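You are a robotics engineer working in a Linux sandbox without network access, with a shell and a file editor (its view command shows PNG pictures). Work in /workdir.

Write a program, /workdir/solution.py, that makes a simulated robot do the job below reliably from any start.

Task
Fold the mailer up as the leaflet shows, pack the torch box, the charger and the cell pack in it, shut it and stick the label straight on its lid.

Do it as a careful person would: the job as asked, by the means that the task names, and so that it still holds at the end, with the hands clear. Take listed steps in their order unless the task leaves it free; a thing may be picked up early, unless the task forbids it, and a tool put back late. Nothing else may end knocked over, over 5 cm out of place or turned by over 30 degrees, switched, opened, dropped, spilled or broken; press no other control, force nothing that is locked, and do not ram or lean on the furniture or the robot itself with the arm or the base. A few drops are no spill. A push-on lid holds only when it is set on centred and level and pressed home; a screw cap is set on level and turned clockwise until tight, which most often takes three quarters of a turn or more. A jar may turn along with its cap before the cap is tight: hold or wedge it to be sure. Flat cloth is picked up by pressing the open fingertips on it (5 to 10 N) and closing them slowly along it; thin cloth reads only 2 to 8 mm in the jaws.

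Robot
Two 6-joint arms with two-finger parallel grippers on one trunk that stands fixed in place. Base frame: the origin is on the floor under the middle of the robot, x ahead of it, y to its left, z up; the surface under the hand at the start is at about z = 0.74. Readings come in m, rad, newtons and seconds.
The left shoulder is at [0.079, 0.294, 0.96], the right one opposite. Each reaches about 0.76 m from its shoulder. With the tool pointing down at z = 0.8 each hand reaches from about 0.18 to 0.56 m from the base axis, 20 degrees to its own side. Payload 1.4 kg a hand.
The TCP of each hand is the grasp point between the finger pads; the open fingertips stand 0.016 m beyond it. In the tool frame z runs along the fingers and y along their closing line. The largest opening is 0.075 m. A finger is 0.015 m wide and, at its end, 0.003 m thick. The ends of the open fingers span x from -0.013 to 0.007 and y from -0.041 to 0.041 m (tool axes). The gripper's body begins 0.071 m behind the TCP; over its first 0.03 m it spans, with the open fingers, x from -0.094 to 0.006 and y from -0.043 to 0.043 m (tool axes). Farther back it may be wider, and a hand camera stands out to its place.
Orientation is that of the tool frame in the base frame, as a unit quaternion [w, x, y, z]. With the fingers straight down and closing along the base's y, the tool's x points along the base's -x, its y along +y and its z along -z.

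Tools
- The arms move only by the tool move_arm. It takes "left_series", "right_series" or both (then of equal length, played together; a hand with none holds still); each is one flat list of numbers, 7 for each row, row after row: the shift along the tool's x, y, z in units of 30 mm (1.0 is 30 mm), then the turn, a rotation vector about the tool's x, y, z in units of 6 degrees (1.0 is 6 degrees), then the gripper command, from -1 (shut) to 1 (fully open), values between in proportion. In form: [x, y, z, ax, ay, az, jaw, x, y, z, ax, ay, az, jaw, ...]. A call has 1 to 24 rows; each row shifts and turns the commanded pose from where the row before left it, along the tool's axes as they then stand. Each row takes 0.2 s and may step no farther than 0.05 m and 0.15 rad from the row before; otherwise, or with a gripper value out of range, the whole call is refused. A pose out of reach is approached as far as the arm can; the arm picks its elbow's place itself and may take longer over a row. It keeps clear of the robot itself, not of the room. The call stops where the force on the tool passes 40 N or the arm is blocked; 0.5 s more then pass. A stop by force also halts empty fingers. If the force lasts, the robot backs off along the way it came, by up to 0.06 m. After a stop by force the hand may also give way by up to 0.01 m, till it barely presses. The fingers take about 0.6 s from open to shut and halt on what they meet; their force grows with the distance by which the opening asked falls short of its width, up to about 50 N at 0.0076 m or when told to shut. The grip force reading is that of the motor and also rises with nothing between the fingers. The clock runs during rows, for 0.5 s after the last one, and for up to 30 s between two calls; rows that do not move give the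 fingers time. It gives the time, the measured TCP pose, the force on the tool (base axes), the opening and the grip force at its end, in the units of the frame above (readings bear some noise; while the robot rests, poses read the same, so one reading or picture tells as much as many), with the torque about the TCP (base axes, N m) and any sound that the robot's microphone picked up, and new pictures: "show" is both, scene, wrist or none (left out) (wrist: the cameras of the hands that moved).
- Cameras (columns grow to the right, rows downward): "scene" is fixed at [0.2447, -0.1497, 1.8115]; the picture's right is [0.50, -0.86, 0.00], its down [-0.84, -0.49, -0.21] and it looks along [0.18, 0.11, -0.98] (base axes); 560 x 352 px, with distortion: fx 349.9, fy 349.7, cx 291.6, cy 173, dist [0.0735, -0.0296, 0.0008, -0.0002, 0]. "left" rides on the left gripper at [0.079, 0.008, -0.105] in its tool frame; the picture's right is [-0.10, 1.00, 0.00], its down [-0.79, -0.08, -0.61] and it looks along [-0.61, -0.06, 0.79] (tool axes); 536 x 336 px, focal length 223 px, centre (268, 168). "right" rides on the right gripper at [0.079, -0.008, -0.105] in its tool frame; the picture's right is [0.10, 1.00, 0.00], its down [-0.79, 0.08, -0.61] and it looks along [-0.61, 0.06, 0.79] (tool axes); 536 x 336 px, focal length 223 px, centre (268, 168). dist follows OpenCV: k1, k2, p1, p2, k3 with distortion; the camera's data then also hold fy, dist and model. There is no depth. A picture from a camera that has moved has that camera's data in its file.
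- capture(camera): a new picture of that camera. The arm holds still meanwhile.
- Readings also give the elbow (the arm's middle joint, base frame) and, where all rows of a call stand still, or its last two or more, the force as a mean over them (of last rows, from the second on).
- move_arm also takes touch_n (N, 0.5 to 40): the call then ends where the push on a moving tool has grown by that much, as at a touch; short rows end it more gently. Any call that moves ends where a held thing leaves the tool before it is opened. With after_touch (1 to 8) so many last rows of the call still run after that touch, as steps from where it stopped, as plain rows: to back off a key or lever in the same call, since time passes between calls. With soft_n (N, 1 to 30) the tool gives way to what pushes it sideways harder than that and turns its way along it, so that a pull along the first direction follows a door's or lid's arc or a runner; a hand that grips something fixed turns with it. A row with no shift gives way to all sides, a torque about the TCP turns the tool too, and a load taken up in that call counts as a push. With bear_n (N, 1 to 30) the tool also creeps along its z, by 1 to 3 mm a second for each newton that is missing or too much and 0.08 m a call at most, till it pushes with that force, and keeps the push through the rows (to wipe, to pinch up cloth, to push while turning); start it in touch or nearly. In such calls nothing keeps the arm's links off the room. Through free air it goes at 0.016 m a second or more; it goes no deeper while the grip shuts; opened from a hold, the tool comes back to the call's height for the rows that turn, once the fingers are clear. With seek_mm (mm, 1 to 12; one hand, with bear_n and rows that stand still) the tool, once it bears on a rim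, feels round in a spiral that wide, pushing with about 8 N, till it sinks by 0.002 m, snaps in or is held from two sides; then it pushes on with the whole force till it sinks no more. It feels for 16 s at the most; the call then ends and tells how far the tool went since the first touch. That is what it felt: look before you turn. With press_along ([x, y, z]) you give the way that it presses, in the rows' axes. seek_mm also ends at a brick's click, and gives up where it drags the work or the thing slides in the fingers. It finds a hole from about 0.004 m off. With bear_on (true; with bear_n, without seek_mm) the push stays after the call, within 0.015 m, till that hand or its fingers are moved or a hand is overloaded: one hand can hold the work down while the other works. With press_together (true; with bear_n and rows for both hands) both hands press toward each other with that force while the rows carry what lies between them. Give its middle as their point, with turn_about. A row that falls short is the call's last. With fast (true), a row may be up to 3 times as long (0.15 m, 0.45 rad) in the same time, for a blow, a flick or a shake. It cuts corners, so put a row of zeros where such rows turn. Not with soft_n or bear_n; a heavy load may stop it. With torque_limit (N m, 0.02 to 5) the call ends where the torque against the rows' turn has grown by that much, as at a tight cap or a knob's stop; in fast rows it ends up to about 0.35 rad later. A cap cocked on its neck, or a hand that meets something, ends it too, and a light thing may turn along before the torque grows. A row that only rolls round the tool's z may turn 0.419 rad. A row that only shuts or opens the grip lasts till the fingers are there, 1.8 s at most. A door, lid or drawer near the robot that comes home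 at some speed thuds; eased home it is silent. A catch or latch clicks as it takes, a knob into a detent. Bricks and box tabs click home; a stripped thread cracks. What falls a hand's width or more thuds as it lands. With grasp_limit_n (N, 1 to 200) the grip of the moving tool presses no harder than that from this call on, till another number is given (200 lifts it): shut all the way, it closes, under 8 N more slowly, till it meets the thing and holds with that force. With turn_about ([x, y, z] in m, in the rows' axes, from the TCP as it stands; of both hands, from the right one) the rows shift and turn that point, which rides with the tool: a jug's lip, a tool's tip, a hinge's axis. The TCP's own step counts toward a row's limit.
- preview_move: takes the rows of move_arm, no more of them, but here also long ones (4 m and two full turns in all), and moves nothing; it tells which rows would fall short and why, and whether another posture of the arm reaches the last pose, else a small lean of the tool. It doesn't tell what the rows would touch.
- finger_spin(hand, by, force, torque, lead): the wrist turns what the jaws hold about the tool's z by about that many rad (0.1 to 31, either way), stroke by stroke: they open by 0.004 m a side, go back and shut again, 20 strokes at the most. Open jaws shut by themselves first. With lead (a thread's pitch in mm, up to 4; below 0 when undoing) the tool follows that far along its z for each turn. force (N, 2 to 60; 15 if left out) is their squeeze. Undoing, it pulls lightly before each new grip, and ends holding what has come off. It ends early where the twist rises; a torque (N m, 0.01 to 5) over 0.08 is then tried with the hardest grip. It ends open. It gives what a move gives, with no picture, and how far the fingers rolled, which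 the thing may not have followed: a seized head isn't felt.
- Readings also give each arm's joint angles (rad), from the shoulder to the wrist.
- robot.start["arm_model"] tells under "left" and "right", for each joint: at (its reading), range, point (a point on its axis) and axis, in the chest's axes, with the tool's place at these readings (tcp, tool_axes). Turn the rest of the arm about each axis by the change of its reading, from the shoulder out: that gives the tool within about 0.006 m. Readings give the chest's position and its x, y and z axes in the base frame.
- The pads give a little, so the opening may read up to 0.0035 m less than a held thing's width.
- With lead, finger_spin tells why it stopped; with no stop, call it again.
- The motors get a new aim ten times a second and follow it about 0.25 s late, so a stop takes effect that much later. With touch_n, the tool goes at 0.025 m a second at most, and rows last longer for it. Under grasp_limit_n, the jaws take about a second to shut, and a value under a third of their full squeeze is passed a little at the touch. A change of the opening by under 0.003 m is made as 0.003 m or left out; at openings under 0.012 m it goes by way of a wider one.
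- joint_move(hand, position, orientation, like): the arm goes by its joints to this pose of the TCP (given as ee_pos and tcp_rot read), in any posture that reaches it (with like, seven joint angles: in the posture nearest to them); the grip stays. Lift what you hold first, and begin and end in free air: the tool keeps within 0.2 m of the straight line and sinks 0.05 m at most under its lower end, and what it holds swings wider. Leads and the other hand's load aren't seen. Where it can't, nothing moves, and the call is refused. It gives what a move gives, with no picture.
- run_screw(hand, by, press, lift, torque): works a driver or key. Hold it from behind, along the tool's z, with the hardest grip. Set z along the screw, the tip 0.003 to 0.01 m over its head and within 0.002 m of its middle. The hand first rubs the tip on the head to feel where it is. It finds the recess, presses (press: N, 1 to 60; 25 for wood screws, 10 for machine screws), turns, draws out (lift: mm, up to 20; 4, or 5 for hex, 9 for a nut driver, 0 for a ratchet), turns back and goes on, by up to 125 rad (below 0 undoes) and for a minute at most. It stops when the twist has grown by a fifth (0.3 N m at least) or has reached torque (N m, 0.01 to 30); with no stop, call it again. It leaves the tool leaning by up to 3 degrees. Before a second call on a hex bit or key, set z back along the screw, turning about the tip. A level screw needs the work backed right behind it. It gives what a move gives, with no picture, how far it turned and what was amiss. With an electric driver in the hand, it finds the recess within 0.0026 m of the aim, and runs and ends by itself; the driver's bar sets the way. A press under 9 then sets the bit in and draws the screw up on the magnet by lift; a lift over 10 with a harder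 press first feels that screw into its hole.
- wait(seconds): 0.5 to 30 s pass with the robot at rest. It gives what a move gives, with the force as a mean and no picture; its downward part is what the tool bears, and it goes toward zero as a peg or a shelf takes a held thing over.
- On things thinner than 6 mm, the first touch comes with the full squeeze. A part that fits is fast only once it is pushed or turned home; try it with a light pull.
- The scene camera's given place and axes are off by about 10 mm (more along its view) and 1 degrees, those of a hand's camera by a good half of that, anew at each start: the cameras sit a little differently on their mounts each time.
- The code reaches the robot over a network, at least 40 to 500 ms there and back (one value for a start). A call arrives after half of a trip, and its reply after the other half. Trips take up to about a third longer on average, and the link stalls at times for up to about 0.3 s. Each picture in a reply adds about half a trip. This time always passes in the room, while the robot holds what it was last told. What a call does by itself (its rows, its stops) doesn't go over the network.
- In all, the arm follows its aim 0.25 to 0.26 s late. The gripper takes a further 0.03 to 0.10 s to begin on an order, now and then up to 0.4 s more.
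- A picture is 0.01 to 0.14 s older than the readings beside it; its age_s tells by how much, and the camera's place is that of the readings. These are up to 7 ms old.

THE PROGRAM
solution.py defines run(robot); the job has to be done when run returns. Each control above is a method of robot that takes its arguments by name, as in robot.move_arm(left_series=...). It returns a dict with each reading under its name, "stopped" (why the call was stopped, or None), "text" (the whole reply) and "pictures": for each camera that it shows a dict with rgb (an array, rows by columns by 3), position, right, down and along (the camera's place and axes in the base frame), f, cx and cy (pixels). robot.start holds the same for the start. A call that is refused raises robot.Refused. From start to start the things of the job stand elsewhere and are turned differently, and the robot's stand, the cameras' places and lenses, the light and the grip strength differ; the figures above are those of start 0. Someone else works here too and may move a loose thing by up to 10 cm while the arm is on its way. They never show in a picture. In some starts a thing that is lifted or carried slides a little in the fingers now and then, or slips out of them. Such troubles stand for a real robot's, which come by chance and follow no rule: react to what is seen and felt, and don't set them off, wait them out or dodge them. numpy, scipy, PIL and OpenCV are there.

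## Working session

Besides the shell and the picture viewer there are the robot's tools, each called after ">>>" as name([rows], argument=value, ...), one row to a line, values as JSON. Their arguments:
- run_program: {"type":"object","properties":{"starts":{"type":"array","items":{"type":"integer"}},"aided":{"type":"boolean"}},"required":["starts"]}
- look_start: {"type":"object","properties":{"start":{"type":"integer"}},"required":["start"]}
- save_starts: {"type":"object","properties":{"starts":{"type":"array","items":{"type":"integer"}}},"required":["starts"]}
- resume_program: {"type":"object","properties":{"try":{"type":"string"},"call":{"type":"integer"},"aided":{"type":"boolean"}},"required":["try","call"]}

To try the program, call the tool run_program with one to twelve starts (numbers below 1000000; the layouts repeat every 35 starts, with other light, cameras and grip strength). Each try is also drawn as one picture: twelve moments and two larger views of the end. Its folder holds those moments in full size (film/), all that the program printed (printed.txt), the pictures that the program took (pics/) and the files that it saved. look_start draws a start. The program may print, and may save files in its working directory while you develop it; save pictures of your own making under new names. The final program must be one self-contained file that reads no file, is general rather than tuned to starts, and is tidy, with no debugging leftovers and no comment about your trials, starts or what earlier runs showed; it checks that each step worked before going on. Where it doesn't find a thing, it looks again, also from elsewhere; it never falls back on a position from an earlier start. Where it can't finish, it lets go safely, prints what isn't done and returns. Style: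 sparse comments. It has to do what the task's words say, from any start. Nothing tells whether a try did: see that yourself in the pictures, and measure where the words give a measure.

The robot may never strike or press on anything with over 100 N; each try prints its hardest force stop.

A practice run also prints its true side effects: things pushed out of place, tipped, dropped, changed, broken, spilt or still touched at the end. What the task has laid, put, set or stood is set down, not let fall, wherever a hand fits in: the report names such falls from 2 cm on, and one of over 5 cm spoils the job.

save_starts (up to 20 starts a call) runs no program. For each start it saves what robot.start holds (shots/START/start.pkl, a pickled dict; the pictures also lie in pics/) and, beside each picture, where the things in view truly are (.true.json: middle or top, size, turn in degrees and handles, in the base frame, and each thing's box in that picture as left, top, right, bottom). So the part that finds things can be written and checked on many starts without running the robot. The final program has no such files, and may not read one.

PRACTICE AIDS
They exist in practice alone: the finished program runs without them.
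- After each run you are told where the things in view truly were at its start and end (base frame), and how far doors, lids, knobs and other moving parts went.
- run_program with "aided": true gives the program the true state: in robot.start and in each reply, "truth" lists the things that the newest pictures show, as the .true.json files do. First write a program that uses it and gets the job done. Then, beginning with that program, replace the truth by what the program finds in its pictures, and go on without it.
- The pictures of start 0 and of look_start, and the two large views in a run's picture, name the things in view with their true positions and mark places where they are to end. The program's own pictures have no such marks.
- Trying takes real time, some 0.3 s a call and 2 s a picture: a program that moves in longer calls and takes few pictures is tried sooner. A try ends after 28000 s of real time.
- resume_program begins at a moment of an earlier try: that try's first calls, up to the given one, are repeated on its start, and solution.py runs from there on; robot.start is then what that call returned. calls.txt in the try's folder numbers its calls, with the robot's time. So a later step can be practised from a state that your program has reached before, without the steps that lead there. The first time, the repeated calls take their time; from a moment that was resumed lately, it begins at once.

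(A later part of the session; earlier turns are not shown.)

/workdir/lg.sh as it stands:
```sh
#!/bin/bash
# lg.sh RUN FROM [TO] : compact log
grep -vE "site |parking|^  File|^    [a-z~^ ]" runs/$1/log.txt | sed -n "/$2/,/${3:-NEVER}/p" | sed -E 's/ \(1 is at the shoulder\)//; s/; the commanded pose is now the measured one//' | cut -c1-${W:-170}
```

View /workdir/runs/104_start1/film.png

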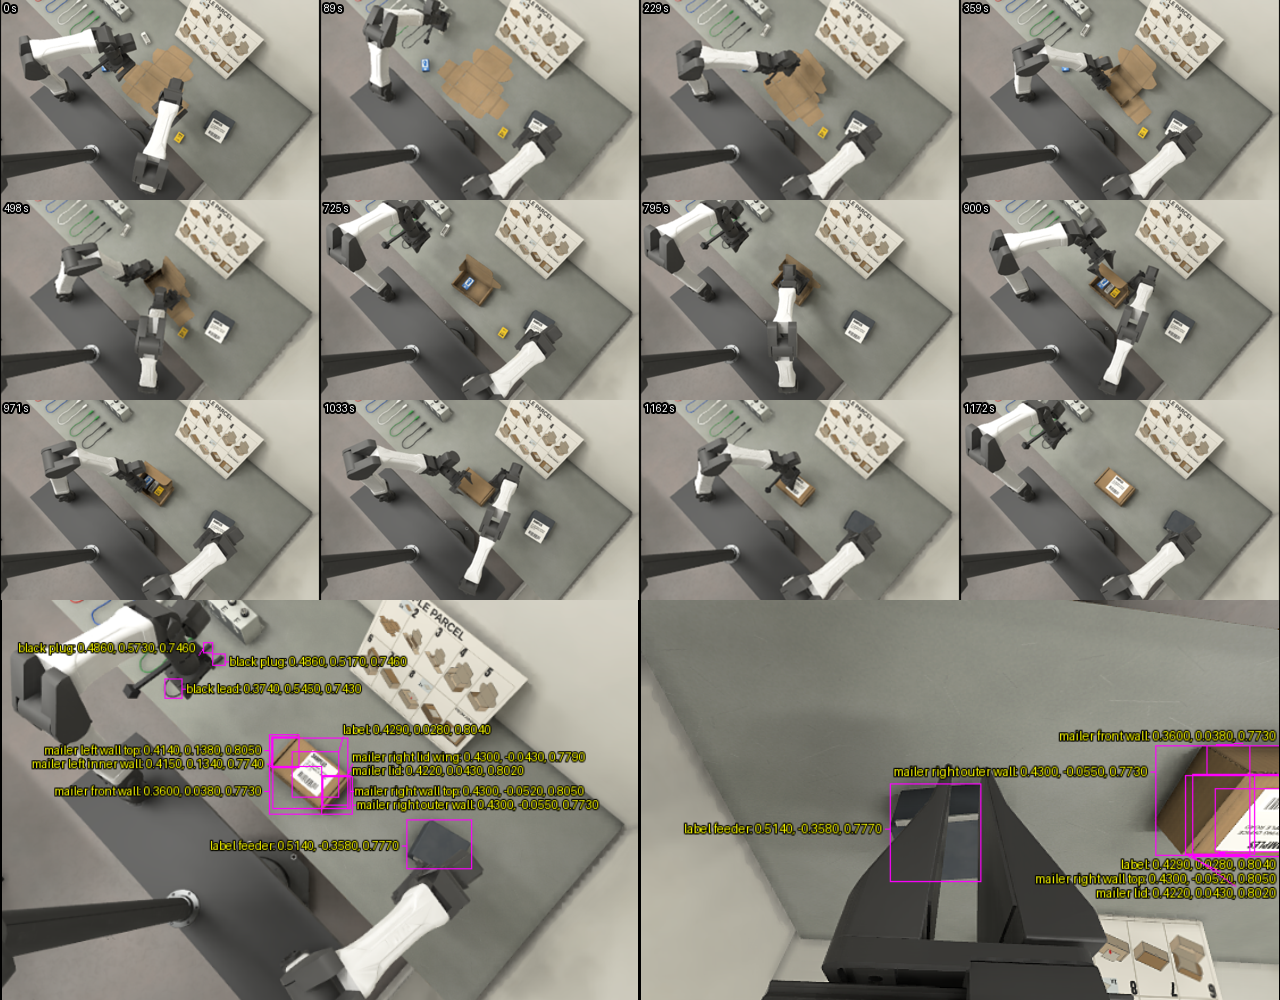

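```bash
cd /workdir; for s in 1 12 8; do echo "--- $s"; W=200 ./lg.sh 104_start$s '== upright' '== left' | sed -E 's/e[LR][FB]=(8[5-9]|9[0-4]) //g; s/F=(8[7-9]|9[0-2]) //' | cut -c1-140 | head -$([ $s = 1 ] && echo 75 || echo 26); done
```

```text
--- 1
== upright #197 t=384 real=793 cpu=30
#201 tilted l tip -261 15 14 F 0 0 0 w0.0 | Ro=6 B=92 floor=6 (433 30 -92)
#202 in l tip -205 14 11 F -2 2 -2 w0.0 | = (433 30 -92)
   look #206 q0.75/159 dM 2 0 0.2 eRF-4
#206 up l tip -160 25 64 F 1 -2 -0 w69.5 | Li=3 Lt=4 Lo=63 B=92 wL=14 (434 30 -92)
#207 62 70 0 l tip -140 29 66 F -6 1 -2 w69.5 | Li=-9 Lt=-6 Lo=77 Ro=2 B=92 wL=16 floor=2 (437 28 -94)
#208 62 70 0 l tip -117 36 67 F -13 1 -0 w69.1 | Li=-16 Lt=-13 Lo=85 Ro=4 B=92 wL=29 floor=4 (442 24 -96)
#209 45 62 0 l tip -109 32 56 F -10 1 0 w63.6 | Li=-11 Lo=90 Ro=2 B=92 wL=70 floor=2 (441 22 -96)
#210 25 55 -0.5709 l tip -103 37 59 F -16 -6 13 w53.9 | Lt=12 Lo=90 B=92 wL=126 (443 16 -97)
#211 25 55 1.874 l tip -103 37 59 F -15 -2 12 w53.9 | Lt=12 Lo=91 B=92 wL=127 (443 16 -97)
#212 25 55 4.233 l tip -102 36 57 F -16 -5 12 w53.9 | Lt=12 Lo=91 B=92 eLF=97 eLB=97 wL=130 (443 16 -97)
#213 10 48 6.359 l tip -96 38 57 F -16 -10 25 w47.1 | Li=-4 Lt=33 Lo=91 B=92 eLF=104 eLB=104 wL=159 (445 13 -98)
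#214 10 48 9 l tip -95 38 56 F -13 -6 26 w47.1 | Li=-5 Lt=35 Lo=91 B=92 eLF=106 eLB=106 wL=160 (445 13 -98)
#215 10 48 9 l tip -95 38 56 F -14 -7 26 w47.1 | = (445 13 -98)
#216 0 38 9 l tip -87 45 58 F -11 -11 29 w37.4 | Li=-9 Lt=50 Lo=91 B=92 eLF=106 eLB=106 wL=167 (448 11 -100)
#217 0 38 9 l tip -87 45 58 F -10 -10 29 w37.4 | = (448 11 -100)
#218 0 38 9 l tip -87 45 58 F -9 -10 28 w37.4 | Li=-9 Lt=50 Lo=91 B=92 eLF=106 eLB=106 wL=168 (448 11 -100)
#219 0 27 9 l tip -83 47 58 F -6 -7 25 w26.6 | Li=-8 Lt=52 Lo=91 B=92 eLF=102 eLB=102 wL=170 (448 11 -100)
#220 0 27 9 l tip -83 47 58 F -5 -8 26 w26.6 | = (448 11 -100)
#221 0 27 9 l tip -83 47 58 F -6 -8 26 w26.6 | Li=-8 Lt=53 Lo=91 B=92 eLF=102 eLB=102 wL=170 (448 11 -100)
#223 pinch 25 l tip -111 34 41 F -5 -5 9 w0.0 | Li=3 Lt=47 Lo=90 B=92 wL=172 (448 11 -100)
#224 palm 8 l tip -113 36 36 F -6 -6 16 w0.0 | Li=3 Lt=49 Lo=90 B=92 wL=172 (448 11 -100)
#225 palm 16 l tip -114 35 31 F -7 -3 21 w0.0 | = (448 11 -100)
#226 palm 22 l tip -115 33 26 F -6 -3 23 w0.0 | Li=3 Lt=50 Lo=90 B=92 wL=172 (448 11 -100)
#227 palm 27 l tip -116 29 21 F -7 -3 27 w0.0 | = (448 11 -100)
#229 again l tip -132 33 32 F -12 -3 20 w30.8 | Li=-2 Lt=45 Lo=91 B=92 eLF=100 eLB=100 (449 10 -100)
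#230 pinch 25 l tip -125 28 28 F -8 -2 4 w0.0 | Lt=51 Lo=91 B=92 eLF=97 eLB=96 (448 10 -99)
#231 palm 8 l tip -122 27 24 F -8 -5 12 w0.0 | Lt=60 Lo=91 B=92 eLF=97 eLB=96 (448 10 -99)
#232 palm 16 l tip -121 26 22 F -7 -3 20 w0.0 | = (448 10 -99)
#233 palm 22 l tip -121 23 18 F -8 -3 25 w0.0 | = (448 10 -99)
#234 palm 27 l tip -121 20 13 F -8 -3 29 w0.0 | = (448 10 -99)
#236 again l tip -136 27 24 F -11 1 17 w30.8 | Li=2 Lt=58 Lo=91 B=91 eLF=104 eLB=104 (450 6 -100)
#237 pinch 25 l tip -130 23 22 F -9 -1 2 w0.0 | Li=-8 Lt=40 Lo=91 B=91 eLF=101 eLB=101 (449 7 -100)
#238 palm 8 l tip -129 22 20 F -9 -4 14 w0.0 | Li=-9 Lt=41 Lo=91 B=91 eLF=101 eLB=101 (449 7 -100)
#239 palm 16 l tip -126 21 16 F -9 -4 21 w0.0 | Li=-9 Lt=57 Lo=91 B=91 eLF=101 eLB=101 (449 7 -100)
#240 palm 22 l tip -125 19 13 F -10 -2 24 w0.0 | Li=-9 Lt=60 Lo=91 B=91 eLF=101 eLB=101 (449 6 -100)
#241 palm 27 l tip -125 14 7 F -8 -3 28 w0.0 | Li=-8 Lt=61 Lo=91 B=91 eLF=101 eLB=101 (449 6 -100)
#243 again l tip -139 8 2 F -8 -1 11 w31.0 | Li=-4 Lt=26 Lo=91 B=91 eLF=100 eLB=100 (450 3 -99)
#244 pinch 25 l tip -135 5 4 F -7 -1 -2 w0.0 | Li=-4 Lt=24 Lo=91 B=91 eLF=98 eLB=98 (447 4 -98)
#245 palm 8 l tip -134 4 1 F -9 -4 10 w0.0 | Li=-4 Lt=23 Lo=91 B=91 eLF=98 eLB=98 (447 4 -98)
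#246 palm 16 l tip -134 3 -1 F -7 -3 18 w0.0 | = (447 4 -98)
#247 palm 22 l tip -133 1 -2 F -9 -3 21 w0.0 | Li=-4 Lt=22 Lo=91 B=91 eLF=98 eLB=98 (447 4 -98)
#248 palm 27 l tip -133 -1 -5 F -9 -4 25 w0.0 | = (447 3 -98)
#250 again l tip -139 3 2 F -8 -1 12 w31.0 | Li=-7 Lt=17 Lo=90 B=91 (447 3 -98)
#251 pinch 25 l tip -134 6 4 F -9 -2 -1 w0.0 | Li=-7 Lt=17 Lo=90 B=91 (447 3 -97)
#252 palm 8 l tip -133 4 1 F -9 -3 9 w0.0 | = (447 3 -97)
#253 palm 16 l tip -133 3 -0 F -9 -3 17 w0.0 | Li=-7 Lt=16 Lo=90 B=91 (447 3 -97)
#254 palm 22 l tip -132 2 -2 F -8 -5 21 w0.0 | Li=-7 Lt=16 Lo=90 B=91 (447 3 -97)
#255 palm 27 l tip -132 -0 -4 F -9 -5 25 w0.0 | Li=-7 Lt=16 Lo=90 B=91 (447 3 -97)
#257 again l tip -137 3 2 F -8 -1 11 w31.0 | Li=-7 Lt=16 Lo=90 B=91 (447 2 -97)
   look #261 q0.64/124 dM 1 3 -0.4 Li+100 Lt+56 eRF-7 eRB-5 wL-119
   OVERRIDE Li Lt wL
#261 locked 0 | Li=-4 Lt=26 Lo=86 B=91 eRF=95 wL=136 (444 3 -96)
#265 62 70 0 l tip -118 15 68 F -2 1 3 w70.0 | Lt=35 Lo=76 B=91 eRF=95 wL=104 (444 3 -96)
#266 62 70 0 l tip -85 17 75 F -7 -0 0 w70.2 | Lt=38 Lo=90 B=91 eRF=96 wL=164 (442 6 -94)
#267 45 62 0 l tip -79 18 62 F -6 1 2 w63.6 | Li=9 Lt=59 Lo=90 B=91 eRF=96 wL=172 (442 6 -94)
#268 25 55 0.3539 l tip -75 12 39 F -4 2 2 w55.4 | Li=11 Lt=99 Lo=90 B=91 eRF=96 wL=125 (442 6 -94)
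#269 10 48 -1.112 l tip -77 10 22 F -2 -1 4 w47.5 | Li=37 Lt=99 Lo=90 B=91 eRF=96 wL=142 (441 6 -94)
#270 0 38 -3.265 l tip -82 10 12 F -2 -3 5 w37.4 | Li=53 Lt=99 Lo=90 B=91 eRF=96 wL=148 (441 6 -94)
#271 0 27 -4 l tip -88 10 12 F -2 -4 12 w29.7 | Li=61 Lt=98 Lo=90 B=91 eRF=96 wL=146 (441 6 -94)
#273 pinch 25 l tip -87 12 14 F 2 -2 6 w21.6 | Li=82 Lt=84 Lo=89 B=91 eRF=96 wL=136 (442 6 -94)
#274 pinch 35 l tip -87 12 14 F 1 -1 8 w20.9 | Li=84 Lt=83 Lo=89 B=91 eRF=95 wL=136 (442 6 -94)
#275 pinch 48 l tip -93 12 15 F 3 -1 3 w9.2 | Li=108 Lt=72 Lo=90 B=91 eRF=95 wL=125 (442 7 -94)
#276 palm 8 l tip -92 10 13 F -0 -4 13 w9.5 | Li=101 Lt=79 Lo=90 B=91 wL=125 (442 7 -94)
   ! #277 heard: click, click
#277 palm 16 l tip -91 9 11 F -0 -6 23 w9.5 | Li=98 Lt=82 Lo=90 B=91 wL=124 (442 7 -95)
   look #281 q0.75/149 dM -1 2 -0.4 Lo+7 lid+6 eRF-7 eRB-5 wL+14
   OVERRIDE wL
#281 locked 2 | Li=96 Lt=83 Lo=90 B=91 lid=-5 wL=121 (442 7 -94)
#281 l tip -96 27 84 F 0 -0 -1 w33.4 | = (442 7 -94)
== left #281 t=584 real=1339 cpu=36
--- 12
== upright #256 t=381 real=778 cpu=37
#259 tilted l tip -262 17 13 F 0 -1 1 w0.0 | Ro=6 B=89 floor=6 (421 11 -96)
#260 in l tip -205 16 10 F -3 -0 1 w0.0 | Ro=6 B=89 floor=7 (421 12 -96)
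   look #264 q0.59/129 dM 4 -2 0.8 Li+5 Lt+6 eLF-4
   OVERRIDE M
#264 up l tip -157 24 62 F 0 -1 1 w69.7 | Li=2 Lt=3 Lo=64 wL=15 floor=3 (423 11 -97)
#265 62 70 0 l tip -138 28 64 F -6 0 0 w69.5 | Li=-8 Lt=-6 Lo=76 wL=15 floor=3 (425 9 -98)
#266 62 70 0 l tip -114 35 65 F -12 1 -1 w69.3 | Li=-15 Lt=-12 Lo=85 Ro=3 wL=30 floor=4 (429 6 -101)
#267 45 62 0 l tip -108 36 59 F -13 2 3 w62.7 | Li=-10 Lt=-2 Lo=90 Ro=2 wL=70 floor=3 (429 5 -101)
#268 25 55 -0.07317 l tip -103 43 63 F -15 -2 12 w53.7 | Li=2 Lt=12 Lo=91 eLF=99 eLB=99 wL=121 floor=2 (433 2 -103)
#269 25 55 3.053 l tip -103 43 62 F -14 -1 12 w53.9 | Li=2 Lt=12 Lo=91 eLF=102 eLB=102 wL=124 floor=2 (433 1 -103)
#270 25 55 6 l tip -102 41 59 F -14 2 14 w53.9 | Li=2 Lt=12 Lo=91 eLF=103 eLB=104 wL=124 floor=2 (433 1 -103)
#271 10 48 8.507 l tip -96 43 56 F -13 -10 27 w47.3 | Lt=32 Lo=91 eLF=111 eRF=84 eLB=104 wL=148 (433 -1 -104)
#272 10 48 9 l tip -96 43 55 F -13 -7 25 w47.3 | Lt=33 Lo=91 eLF=111 eRF=84 eLB=104 wL=149 (433 -1 -104)
#273 10 48 9 l tip -96 43 55 F -14 -7 25 w47.3 | Lt=33 Lo=91 eLF=111 eRF=84 eLB=104 wL=149 (433 -1 -104)
#274 0 38 9 l tip -88 52 58 F -8 -6 26 w36.5 | Li=-4 Lt=46 Lo=91 eLF=111 eRF=84 eLB=101 wL=156 (435 -2 -105)
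#275 0 38 9 l tip -88 52 58 F -10 -7 27 w36.5 | = (435 -2 -105)
#276 0 38 9 l tip -88 52 58 F -9 -8 26 w36.5 | Li=-4 Lt=46 Lo=91 eLF=111 eRF=84 eLB=101 wL=155 (435 -2 -105)
#277 0 27 9 l tip -85 53 57 F -6 -8 25 w26.4 | Li=-4 Lt=45 Lo=91 eLF=108 eRF=84 eLB=100 wL=155 (435 -2 -105)
#278 0 27 9 l tip -85 54 58 F -6 -6 24 w26.4 | = (435 -2 -105)
#279 0 27 9 l tip -85 54 58 F -6 -6 24 w26.4 | = (435 -2 -105)
#281 pinch 25 l tip -98 60 66 F -4 -2 8 w0.0 | Li=6 Lt=38 Lo=90 eLF=95 eRF=84 wL=155 (435 -2 -105)
#282 palm 8 l tip -97 65 62 F -3 -1 13 w0.0 | Li=6 Lt=39 Lo=90 eLF=95 eRF=84 wL=156 (435 -2 -105)
   ! #283 stopped in row 10 (left hand): the arm was blocked
#284 palm 16 l tip -112 67 58 F -1 -2 2 w0.0 | Li=7 Lt=41 Lo=90 eRF=83 wL=156 floor=2 (439 -2 -104)
   ! #285 stopped in row 18 (left hand): the arm was blocked
--- 8
== upright #193 t=330 real=667 cpu=29
#196 tilted l tip -262 17 13 F 1 -2 1 w0.0 | Ro=6 B=86 floor=7 (419 27 -94)
#197 in l tip -206 16 11 F -1 1 -1 w0.0 | = (419 27 -94)
   look #201 q0.84/182 dM 2 1 -0.0 eRB+5
#201 up l tip -163 25 63 F 0 -2 2 w69.8 | Li=5 Lt=5 Lo=61 B=86 wL=14 (421 26 -95)
#202 62 70 0 l tip -140 33 69 F -9 1 0 w69.4 | Li=-8 Lt=-6 Lo=77 Ro=2 B=85 wL=17 floor=2 (425 23 -97)
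#203 62 70 0 l tip -82 21 74 F -4 1 -2 w69.8 | Li=13 Lt=30 Lo=90 Ro=2 B=85 wL=14 floor=2 (421 26 -96)
#204 45 62 0 l tip -77 20 61 F -3 1 2 w62.3 | Li=13 Lt=59 Lo=90 B=85 wL=14 (421 26 -95)
#205 25 55 0.1793 l tip -73 16 42 F -3 1 1 w55.2 | Li=14 Lt=94 Lo=90 B=85 wL=14 (420 26 -95)
#206 10 48 -0.8327 l tip -74 14 24 F -2 0 4 w47.1 | Li=41 Lt=94 Lo=90 B=85 (420 26 -95)
#207 0 38 -2.46 l tip -79 13 13 F -3 -2 6 w38.4 | Li=58 Lt=93 Lo=90 B=85 (419 26 -95)
   ! #208 stopped in row 2 (left hand): the held thing left the tool
#209 0 27 -4 l tip -85 16 14 F -1 1 2 w26.7 | Li=70 Lt=92 Lo=90 B=85 (421 26 -95)
#211 pinch 25 l tip -89 15 15 F 2 -1 5 w21.7 | Li=81 Lt=85 Lo=89 B=85 (421 26 -95)
#212 pinch 35 l tip -90 16 16 F -0 -1 8 w17.4 | Li=94 Lt=77 Lo=89 B=85 (421 25 -95)
#213 pinch 48 l tip -92 15 17 F -2 -3 5 w8.7 | Li=112 Lt=68 Lo=90 B=85 (422 25 -95)
   ! #214 heard: click, click
#214 palm 8 l tip -94 16 15 F -1 -3 15 w9.3 | Li=99 Lt=82 Lo=90 B=85 (422 25 -96)
   look #218 q0.73/133 dM 1 2 -0.3 Lo+6 eRB+5
#218 locked 2 | Li=98 Lt=82 Lo=90 B=85 wL=14 (421 26 -95)
#218 l tip -95 23 85 F -1 -1 -0 w34.1 | = (421 26 -95)
== left #218 t=369 real=784 cpu=31
```

```bash
cd /workdir && cat > hs.sh <<'E'
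#!/bin/bash
# hs.sh RUN KEY [FROM] [TO]: the log lines at which one hinge changes
./lg.sh $1 "${3:-.}" "${4:-NEVER}" | awk -v k="$2" '/^#/{v="0"; if (match($0, " "k"=-?[0-9]+")) v=substr($0,RSTART+length(k)+2,RLENGTH-length(k)-2); else if ($0 ~ /\| =/) v=last; if (v-last>2||last-v>2) {printf "%s %s %s:%s; ", $1,$2,$3,v; last=v}} /^==/{printf "[%s] ", $2}'; echo
E
chmod +x hs.sh; for s in 1 4 7 9 17 8 11 12 10 2; do echo "-- $s: $(W=400 ./hs.sh 104_start$s wL . '== upright')"; done; W=200 ./lg.sh 104_start1 '== parked' '== ears' | cut -c1-150
```

```text
-- 1: [survey] [parked] #112 135 l:15; [back] #130 grip r:0; [front] #141 behind l:14; #149 F l:0; #164 carried (390:14; #167 behind r:0; [ears] #184 carried (424:14; #188 ear held:0; #197 upright |:14; [upright] #201 tilted l:0; #206 up l:14; #208 62 70:29; #209 45 62:70; #210 25 55:126; #212 25 55:130; #213 10 48:159; #216 0 38:167; #219 0 27:170; #229 again l:0; #261 locked 0:136; #265 62 70:104; #266 62 70:164; #267 45 62:172; #268 25 55:125; #269 10 48:142; #270 0 38:148; #273 pinch 25:136; #275 pinch 48:125; #281 locked 2:121; [left] #285 hold l:86; [right] #398 put r:0; #403 at (37:85; [packed] #416 bent l:100; #464 70 l:117; #465 115 l:110; #474 wings |:103; #520 shut |:0; [shut] #525 found feeder:102; [label] 
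-- 4: [survey] [parked] #249 135 l:14; [back] #268 grip r:0; [front] #279 behind l:14; #287 F l:0; #303 carried (370:14; #306 behind r:0; [ears] #330 carried (404:14; #334 ear held:0; #343 upright |:14; [upright] #346 tilted l:0; #351 up l:14; #353 62 70:34; #354 45 62:90; #355 25 55:134; #357 25 55:138; #358 10 48:163; #361 0 38:169; #376 palm 8:164; #384 again l:158; #385 pinch 25:163; #390 again l:158; #391 pinch 25:164; #396 again l:0; #400 locked 0:147; #404 62 70:103; #405 62 70:126; #406 45 62:165; #407 25 55:172; #410 10 48:152; #413 0 38:128; #414 0 38:123; #416 0 27:119; #420 pinch 25:111; #425 again l:105; #453 again l:109; #457 locked 0:84; 
-- 7: [survey] [parked] #113 135 l:14; [back] #133 grip r:0; [front] #143 behind l:14; #151 F l:0; [ears] #183 carried (425:14; #188 ear held:0; #197 upright |:14; [upright] #201 tilted l:0; #206 up l:14; #208 62 70:35; #209 45 62:92; #211 25 55:130; #214 10 48:152; #217 0 38:0; #260 locked 0:87; [left] #264 hold l:76; #297 locked 2:0; [right] #303 carried (427:74; #308 found torch:79; #311 hover torch:0; #325 put l:79; #350 put l:0; #355 at (-6:79; #375 put r:0; #381 packed |:79; [packed] #452 70 l:104; #453 115 l:128; #454 135 l:141; #456 pinched l:172; #461 wings |:99; #520 115 l:120; #521 135 l:133; #522 pinched l:172; #526 wings |:102; #577 115 l:123; #578 135 l:132; #579 pinched l:172; #583 wings |:103; 
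-- 9: [survey] [parked] #129 135 l:14; [back] #149 grip r:0; [front] #161 behind l:14; #169 F l:0; #184 carried (365:14; #187 behind r:0; [ears] #204 carried (407:14; #206 ROUTE r:0; 
-- 17: [survey] [parked] #139 135 l:15; [back] #158 grip r:0; [front] #168 behind l:14; #176 F l:0; #191 carried (389:14; #195 behind r:0; [ears] #226 upright |:14; [upright] #229 tilted l:0; #234 up l:14; #236 62 70:33; #237 45 62:91; #240 25 55:132; #243 10 48:151; #246 0 38:99; #247 0 38:0; #292 locked 0:88; [left] #296 hold l:74; #315 62 70:77; #330 locked 2:0; [right] #335 carried (404:76; #340 found torch:82; #382 put l:0; #387 at (-3:82; #406 put r:0; #412 packed |:82; [packed] #426 grip l:79; #468 70 l:102; #469 115 l:120; #470 135 l:126; #475 wings |:88; #503 70 l:106; #504 115 l:119; #505 135 l:124; #510 wings |:88; #538 70 l:104; #539 115 l:120; #540 135 l:124; #541 pinched l:127; #545 wings |:88; #573 70 l:106; #574 115 l:117; #576 pinched l:120; #580 wings |:88; #591 70 l:113; #592 115 l:116; #600 wings |:88; 
-- 8: [survey] [parked] #109 135 l:14; [back] #128 grip r:0; [front] #138 behind l:14; #145 F l:0; [ears] [upright] #201 up l:14; #202 62 70:17; #203 62 70:14; #206 10 48:0; #218 locked 2:14; [left] #222 hold l:0; #228 carried (455:14; #236 up r:0; #246 palm 8:14; [right] #309 put l:0; #314 at (-5:14; #334 put r:0; #340 packed |:14; [packed] #351 bent l:52; #355 wings |:46; #403 taken l:0; #409 carried (433:45; #423 70 l:81; #424 115 l:117; #426 135 l:126; #427 pinched l:172; #431 wings |:93; #461 shut |:0; [shut] #471 hover feeder:93; 
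-- 11: [survey] [parked] #179 135 l:12; [back] #198 grip r:0; [front] #208 behind l:12; #216 F l:0; #231 carried (371:12; #233 behind r:0; [ears] #250 carried (404:12; #256 ear held:0; #276 upright |:11; [upright] #280 tilted l:0; #285 up l:11; #290 10 48:0; #327 locked 0:11; #332 25 55:0; #370 locked 2:11; [left] #374 hold l:0; #381 carried (467:11; #389 up r:0; #406 locked 2:11; [right] #483 put r:0; #489 packed |:11; [packed] #499 grip l:15; #500 bent l:54; #504 wings |:48; #552 70 l:86; #553 115 l:124; #554 135 l:133; #556 pinched l:172; #561 wings |:92; #628 taken l:0; #633 carried (406:92; 
-- 12: [survey] [parked] #168 135 l:15; [back] #187 grip r:0; [front] #199 behind l:14; #207 F l:0; [ears] #256 upright |:14; [upright] #259 tilted l:0; #264 up l:15; #266 62 70:30; #267 45 62:70; #268 25 55:121; #269 25 55:124; #271 10 48:148; #274 0 38:156; #286 again l:150; #287 pinch 25:155; #290 palm 16:152; #292 again l:144; #293 pinch 25:141; #295 palm 16:94; #299 again l:87; #300 pinch 25:90; #307 pinch 25:0; #317 locked 0:94; #320 62 70:73; #321 62 70:86; #322 45 62:106; #323 25 55:116; #324 10 48:95; #334 pinch 25:90; 
-- 10: [survey] [parked] #171 135 l:14; [back] #190 grip r:0; [front] #201 behind l:14; #209 F l:0; #224 carried (363:14; #226 behind r:0; [ears] #256 upright |:14; [upright] #260 tilted l:0; #265 up l:14; #267 62 70:33; #268 45 62:72; #269 25 55:135; #271 25 55:138; #272 10 48:162; #275 0 38:171; #279 0 27:166; #280 0 27:161; #286 again l:150; #287 pinch 25:155; #292 again l:149; #293 pinch 25:156; #298 again l:0; #316 locked 0:138; #319 62 70:130; #323 25 55:127; #324 10 48:102; #334 pinch 25:90; #368 locked 0:85; 
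-- 2: [survey] [parked] #175 135 l:12; [back] #194 grip r:0; [front] #205 behind l:11; #213 F l:0; #228 carried (366:11; #231 behind r:0; [ears] #248 carried (403:11; #253 ear held:0; #262 upright |:11; [upright] #266 tilted l:0; #271 up l:11; #273 62 70:30; #274 45 62:94; #277 25 55:123; #280 10 48:142; #281 10 48:135; #282 10 48:130; #283 0 38:138; #284 0 38:129; #285 0 38:142; #286 0 27:137; #288 pinch 25:0; #307 pinch 25:126; #313 again l:0; #314 pinch 25:129; #317 palm 22:124; #320 again l:0; #324 locked 0:95; #327 62 70:85; #328 62 70:148; #330 25 55:86; #343 pinch 25:83; #376 locked 0:72; 
== parked #43 t=98 real=159 cpu=16
#43 stroke 1 0.025 (380 50 -90) | = (411 55 -83)
   look #49 q0.87/421 dM 0 -1 0.0
   look #55 q0.85/332 dM -1 -2 -0.1
#55 lag (398 52 -85) [-1.67 7.12 0.248] [-3.79 -17.6 1.3] | = (409 56 -84)
   look #59 q0.86/341 dM -1 -3 0.0
#59 lag (390 55 -89) [5.03 0.612 0.389] [-5.61 -28.8 2.67] | = (403 59 -88)
   ! #60 right hand : row 2 (row 2: the arm would meet the robot's body; short by 0.004 m and 0.0 rad)
   ! #61 right hand : row 1 (row 1: the arm would meet the robot's body; short by 0.008 m and 0.0 rad)
   look #64 q0.87/337 dM -1 -2 0.3
#64 lag (384 51 -90) [8.8 -0.546 1.56] [-5.86 -31.8 2.46] | = (396 55 -89)
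   look #68 q0.91/453 dM 0 -0 0.7
#68 slid (380 50 -90) | = (395 55 -89)
   look #75 q0.87/383 dM -0 -1 0.6
#78 pin r tip 24 24 -3 F -0 1 18 w0.0 | = (396 56 -89)
   look #85 q0.90/282 dM -1 -0 0.7
#85 ear l -0.2858 tip -141 82 48 F 1 2 -1 w70.2 | eLB=18 (396 56 -89)
#90 grip l 1.94 tip -104 90 13 F 0 -8 2 w2.6 | eLB=47 (396 56 -89)
#93 swung | B=20 eLB=25 (396 56 -89)
#95 flat l tip -137 78 8 F -1 -1 2 w0.0 | B=15 (396 56 -89)
   look #100 q0.90/387 dM -1 -1 0.6
#100 raised | B=15 eLB=9 (396 56 -89)
   look #107 q0.83/311 dM 0 -1 0.8
#110 pin r tip 48 -43 -2 F 2 -1 19 w0.0 | = (397 56 -89)
#111 in l tip -93 206 3 F -4 1 1 w0.0 | B=20 eLB=9 wL=2 (400 52 -93)
#112 135 l tip -60 -4 87 F -1 7 2 w0.0 | B=136 eLB=-2 eRB=-2 wL=15 (404 47 -98)
   look #117 q0.83/297 dM 0 -0 0.6
#117 back | B=65 eLB=8 wL=15 (404 47 -98)
#117 back | = (404 47 -98)
== back #117 t=217 real=371 cpu=23
   look #126 q0.89/396 dM 0 0 0.4
#126 over | eLB=8 wL=14 floor=58 (406 47 -98)
#130 grip r tip 62 -23 134 F 1 -0 0 w2.6 | B=57 floor=57 (406 47 -98)
#131 over 9 r tip 57 -33 31 F 1 -2 1 w2.6 | F=123 B=56 (407 41 -87)
#134 down r tip 60 -59 37 F 1 -0 1 w2.6 | F=89 B=56 (403 37 -88)
   look #137 q0.86/375 dM -2 0 0.7
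#137 front | = (403 37 -88)
== front #137 t=263 real=443 cpu=25
   ! #139 left hand : row 2 (row 2: joint 4 at its end; short by 0.005 m and 0.052 rad)
#141 behind l tip -133 65 15 F 0 -3 1 w0.0 | F=89 eLB=12 wL=14 (402 36 -88)
#142 B l tip -49 63 28 F -1 -1 2 w0.0 | F=89 B=54 eLB=167 wL=14 (400 35 -88)
   look #145 q0.83/244 dM -1 0 0.6
#145 off | F=89 eLB=86 wL=14 (400 35 -88)
#149 F l tip -59 -55 35 F -0 4 0 w0.0 | F=90 B=54 eLF=170 eLB=86 (396 32 -88)
   look #152 q0.89/253 dM -0 0 0.7
#152 off | F=90 eLF=90 eLB=86 (396 32 -88)
#157 taken l tip -63 -63 34 F -0 -0 1 w2.6 | = (396 32 -88)
   look #164 q0.89/322 dM 1 -0 0.2
#164 carried (390 74 -88) l tip -65 -63 35 F -0 -2 1 w2.6 | F=89 B=55 eLF=90 eLB=86 wL=14 (401 77 -87)
#167 behind r tip 138 61 2 F 1 7 -2 w0.0 | F=89 B=55 eLF=90 eLB=86 eRB=4 (401 78 -87)
#168 B r tip 52 55 22 F 2 -2 3 w0.0 | F=90 B=57 eLF=90 eLB=86 eRB=163 (398 79 -87)
   look #171 q0.84/189 dM 1 -1 0.8 eRB+5
#171 off | F=90 eLF=90 eLB=86 eRB=84 (398 79 -87)
#175 F r tip 62 -54 36 F 0 2 0 w0.0 | F=91 eLF=90 eRF=171 eLB=86 eRB=84 (395 82 -87)
   look #178 q0.89/204 dM 1 -0 0.7 eRB+5
#178 off | F=91 eLF=90 eRF=90 eLB=86 eRB=84 (395 82 -87)
#178 ears | = (395 82 -87)
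== ears #178 t=349 real=691 cpu=28
```

```bash
cd /workdir && F='s/e[LR][FB]=(8[5-9]|9[0-4]) //g; s/ F=(8[7-9]|9[0-2]) / /'; echo "--- 9"; W=200 ./lg.sh 104_start9 '== front' | sed -E "$F" | cut -c1-150 | grep -v "^   look" | tail -22; echo "--- 21";  W=200 ./lg.sh 104_start21 '== parked' | cut -c1-170; echo "--- 31"; W=200 ./lg.sh 104_start31 '== parked' | cut -c1-150 | grep -v "^   look"
```

```text
--- 9
#172 off | B=32 (345 74 -89)
#177 taken l tip -63 -62 34 F 0 0 -0 w2.6 | B=32 (344 74 -89)
#184 carried (365 234 -87) l tip -66 -61 35 F 1 -3 2 w2.6 | B=33 wL=14 (366 236 -87)
#187 behind r tip 137 96 13 F 1 4 -1 w0.0 | eRB=2 (366 237 -87)
#188 B r tip 53 82 16 F 4 -3 2 w0.0 | B=26 eRB=172 (367 238 -86)
#191 off | (367 238 -86)
#195 F r tip 61 -54 36 F -2 3 0 w0.0 | eRF=171 (363 238 -87)
#198 off | (363 238 -87)
#198 ears | = (363 238 -87)
== ears #198 t=315 real=629 cpu=30
#204 carried (407 88 -105) l tip -63 -61 34 F 0 -2 0 w2.6 | B=31 wL=14 (409 96 -104)
   ! #205 right hand : row 13 (row 13: joint 4 at its end; short by 0.012 m and 0.017 rad)
   ! #206 right hand : row 2 (row 2: joint 4 at its end; short by 0.023 m and 0.035 rad)
#206 ROUTE r 0.004311 tip 201 90 144 F 0 -1 -1 w36.0 | B=31 (409 96 -104)
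   ! #207 right hand : row 7 (row 7: joint 4 at its end; short by 0.008 m and 0.017 rad)
   ! #208 right hand : row 4 (row 4: joint 4 at its end; short by 0.008 m and 0.017 rad)
#208 ROUTE r 0.004823 tip 147 51 128 F 5 -5 -2 w36.0 | = (409 96 -104)
   ! #209 right hand : row 8 (row 8: joint 4 at its end; short by 0.011 m and 0.017 rad)
   ! #210 right hand : row 2 (row 2: joint 4 at its end; short by 0.012 m and 0.017 rad)
Traceback (most recent call last):
<run_path>.Stuck: the right arm cannot get through

--- 21
== parked #44 t=79 real=122 cpu=16
#44 stroke 1 0.02188 (388 31 -61) | = (473 -128 -32)
   ! #45 left hand : row 10 (row 10: the arm would meet the other arm; short by 0.023 m and 0.035 rad)
   ! #46 left hand : row 1 (row 1: the arm would meet the other arm; short by 0.039 m and 0.052 rad)
   ! #47 left hand : row 1 (row 1: the arm would meet the other arm; short by 0.03 m and 0.052 rad)
   ! #48 left hand : row 1 (row 1: the arm would meet the other arm; short by 0.033 m and 0.052 rad)
   ! #49 left hand : row 1 (row 1: the arm would meet the other arm; short by 0.031 m and 0.052 rad)
   ! #50 left hand : row 1 (row 1: the arm would meet the other arm; short by 0.031 m and 0.052 rad)
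Traceback (most recent call last):
<run_path>.Stuck: the left arm cannot get through

--- 31
== parked #149 t=285 real=387 cpu=31
#149 stroke 1 0.025 (352 130 -89) | = (265 117 -83)
#162 lag (326 122 -89) [-7.66 15.3 3.33] [-9.43 24.7 2.29] | = (317 126 -87)
#166 lag (347 132 -90) [-7.63 21.3 4.04] [-12.7 31.8 2.31] | = (338 136 -89)
#170 slid (352 130 -89) | = (338 136 -89)
#180 pin r tip 24 22 -3 F 2 -1 16 w0.0 | = (338 136 -89)
#187 ear l 1.369 tip -141 85 55 F 1 3 -1 w70.2 | eLB=24 (338 136 -89)
#192 grip l 4.443 tip -106 92 19 F -1 3 -1 w7.5 | eLB=46 (338 136 -89)
#195 swung | B=21 eLB=24 (338 136 -89)
#197 flat l tip -138 81 11 F -1 0 2 w0.0 | B=18 (338 136 -89)
#202 raised | B=18 eLB=10 (338 136 -89)
   ! #212 right hand : row 1 (row 1: the arm would meet the robot's body; short by 0.009 m and 0.035 rad)
#212 pin r tip 51 -41 3 F 2 -0 3 w0.0 | = (338 136 -89)
#213 in l tip -83 199 3 F 0 -2 1 w0.0 | B=19 eLB=10 (336 125 -94)
#214 135 l tip -61 -28 70 F -1 -0 0 w0.0 | B=47 lid=2 eLB=11 wL=9 (246 80 -39)
   OVERRIDE B M
#219 back | B=32 eLB=11 wL=9 (248 77 -41)
   ! #220 right hand : row 7 (row 7: the arm would meet the robot's body; short by 0.007 m and 0.07 rad)
   ! #221 right hand : row 1 (row 1: the arm would meet the robot's body; short by 0.008 m and 0.07 rad)
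   ! #222 right hand : row 13 (row 13: the arm would meet the robot's body; short by 0.004 m and 0.017 rad)
   ! #223 right hand : row 1 (row 1: the arm would meet the robot's body; short by 0.012 m and 0.052 rad)
   ! #224 right hand : row 1 (row 1: the arm would meet the robot's body; short by 0.008 m and 0.035 rad)
   ! #225 right hand : row 1 (row 1: the arm would meet the robot's body; short by 0.008 m and 0.035 rad)
   ! #226 right hand : row 1 (row 1: the arm would meet the robot's body; short by 0.007 m and 0.035 rad)
   ! #227 left hand : row 16 (row 16: the arm would meet the robot's body; short by 0.013 m and 0.035 rad)
   ! #228 left hand : row 1 (row 1: the arm would meet the robot's body; short by 0.015 m and 0.052 rad)
   ! #229 left hand : row 6 (row 6: the arm would meet the robot's body; short by 0.012 m and 0.035 rad)
   ! #230 left hand : row 1 (row 1: the arm would meet the robot's body; short by 0.015 m and 0.035 rad)
   ! #231 left hand : row 1 (row 1: the arm would meet the robot's body; short by 0.015 m and 0.035 rad)
   ! #232 left hand : row 1 (row 1: the arm would meet the robot's body; short by 0.015 m and 0.035 rad)
Traceback (most recent call last):
<run_path>.Stuck: the left arm cannot get through
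```

```bash
cd /workdir && F='s/e[LR][FB]=(8[5-9]|9[0-4]) //g; s/ F=(8[7-9]|9[0-2]) / /'; echo "--- 9"; W=200 ./lg.sh 104_start9 'raised' '#172' | sed -E "$F" | cut -c1-150 | grep -v "^   look" | tail -16; grep -h "site" runs/104_start9/log.txt runs/104_start31/log.txt runs/104_start2/log.txt| cut -c1-90; for s in 1 4 7 9 17 8 11 12 10 2; do echo "-- $s: $(grep -E '^#[0-9]+ (135|back|over|down|B|off|ear held) ' runs/104_start$s/log.txt | sed -E 's/^#[0-9]+ ([a-zB0-9]+).*\|/\1/; s/ (e[LR][FB]|w[LR]|F|lid|floor|tuck|[LR][oti])=-?[0-9]+//g; s/\(.*\)//' | tr '\n' ' ' | tr -s ' ')"; done
```

```text
--- 9
#129 135 l tip -58 -8 84 F -1 5 4 w0.0 | B=136 lid=4 tuck=-7 eLB=-2 eRB=-3 wL=14 (371 98 -99)
#134 back | B=65 eLB=9 wL=14 (371 98 -99)
#134 back | = (371 98 -99)
== back #134 t=196 real=340 cpu=24
#144 over | B=57 eLB=9 wL=14 floor=57 (373 98 -99)
#149 grip r tip 62 -25 130 F 0 0 1 w2.6 | B=56 floor=56 (373 98 -99)
#150 over 9 r tip 57 -35 29 F 0 -1 2 w2.6 | F=124 B=55 (353 89 -87)
#153 down r tip 58 -61 36 F 3 -2 1 w2.6 | B=55 (347 84 -88)
#156 front | = (347 84 -88)
== front #156 t=240 real=412 cpu=27
   ! #157 left hand : row 14 (row 14: joint 4 at its end; short by 0.009 m and 0.035 rad)
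   ! #159 left hand : row 1 (row 1: joint 4 at its end; short by 0.011 m and 0.035 rad)
#161 behind l tip -132 83 4 F -3 5 -1 w0.0 | B=55 eLB=9 wL=14 (347 83 -88)
#162 B l tip -47 80 15 F -3 -3 5 w0.0 | B=15 eLB=172 wL=14 (353 74 -91)
#165 off | wL=14 (352 75 -90)
#169 F l tip -61 -56 33 F -1 3 -2 w0.0 | B=32 eLF=169 (345 74 -89)
#11 site flat (361 109 -91) 0.00308 0.02064 2.097e-05 | = (335 61 -92)
#11 site left ears (346 76 -89) 0.006798 0.02175 0.003932 | = (335 61 -92)
#11 site right ears (365 234 -87) 0.0142 0.02969 0 | = (335 61 -92)
#11 site left side (407 88 -105) 0.004605 0.02455 0 | = (335 61 -92)
#11 site right side (388 287 -64) 0.03452 0.02204 0.006651 | = (335 61 -92)
#11 site packing (394 1 -90) 0.6662 0.005002 0.6336 | = (335 61 -92)
#66 site flat (352 130 -89) 0.08125 -0.003872 0.01264 | = (265 117 -83)
#66 site left ears (369 120 -82) 0.03448 0.01212 0.009989 | = (265 117 -83)
#66 site right ears (386 251 -89) 0.01611 0.02278 1.17e-07 | = (265 117 -83)
#66 site left side (384 123 -105) 0.0489 0.005314 0.009978 | = (265 117 -83)
#66 site right side (407 270 -76) 0.01848 0.02199 0.0004018 | = (265 117 -83)
#66 site packing (399 44 -81) 0.05715 0.005726 0.03683 | = (265 117 -83)
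#66 site flat (371 133 -85) 0.003046 0.02254 0 | = (336 163 -119)
#66 site left ears (364 116 -82) 0.01803 0.0183 0.009953 | = (336 163 -119)
#66 site right ears (366 212 -91) 0.01105 0.03336 0 | = (336 163 -119)
#66 site left side (403 100 -105) 0.005514 0.02216 0 | = (336 163 -119)
#66 site right side (401 274 -69) 0.02209 0.02302 2.726e-05 | = (336 163 -119)
#66 site packing (383 -20 -94) 0.6745 -0.0001797 0.6285 | = (336 163 -119)
-- 1: 135 B=136 back B=65 back = over over B=56 down B=56 B B=54 off off B B=57 off off ear B=58 135 B=90 
-- 4: 135 B=136 back B=66 back = over over B=56 down B=57 B B=51 off off B = off B B=49 off off ear B=49 
-- 7: 135 B=136 back B=66 back = over over B=57 down B=57 B B=34 off off B B=29 off off ear B=45 135 B=91 135 B=90 135 B=90 
-- 9: 135 B=136 back B=65 back = over B=57 over B=55 down B=55 B B=15 off off B=32 B B=26 off off 
-- 17: 135 B=136 back B=66 back = over over B=56 down B=56 B B=29 off off B B=28 off off ear B=43 135 B=91 135 B=90 135 B=90 135 B=90 135 B=90 
-- 8: 135 B=136 back B=65 back = over over B=56 down B=56 B B=33 off off B B=36 off off ear B=46 135 B=90 
-- 11: 135 B=136 back B=65 back = over over B=55 down B=56 B B=38 off off B B=25 off off ear B=42 ear B=42 135 B=90 
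-- 12: 135 B=136 back B=64 back = over over B=55 down B=55 B B=49 off off B B=31 off off ear B=45 
-- 10: 135 B=136 back B=65 back = over over B=56 down B=56 B B=31 off off B B=28 off off ear B=44 
-- 2: 135 B=136 back B=65 back = over B=58 over B=56 down B=56 B B=30 off off B=46 B B=36 off off ear B=46 
```

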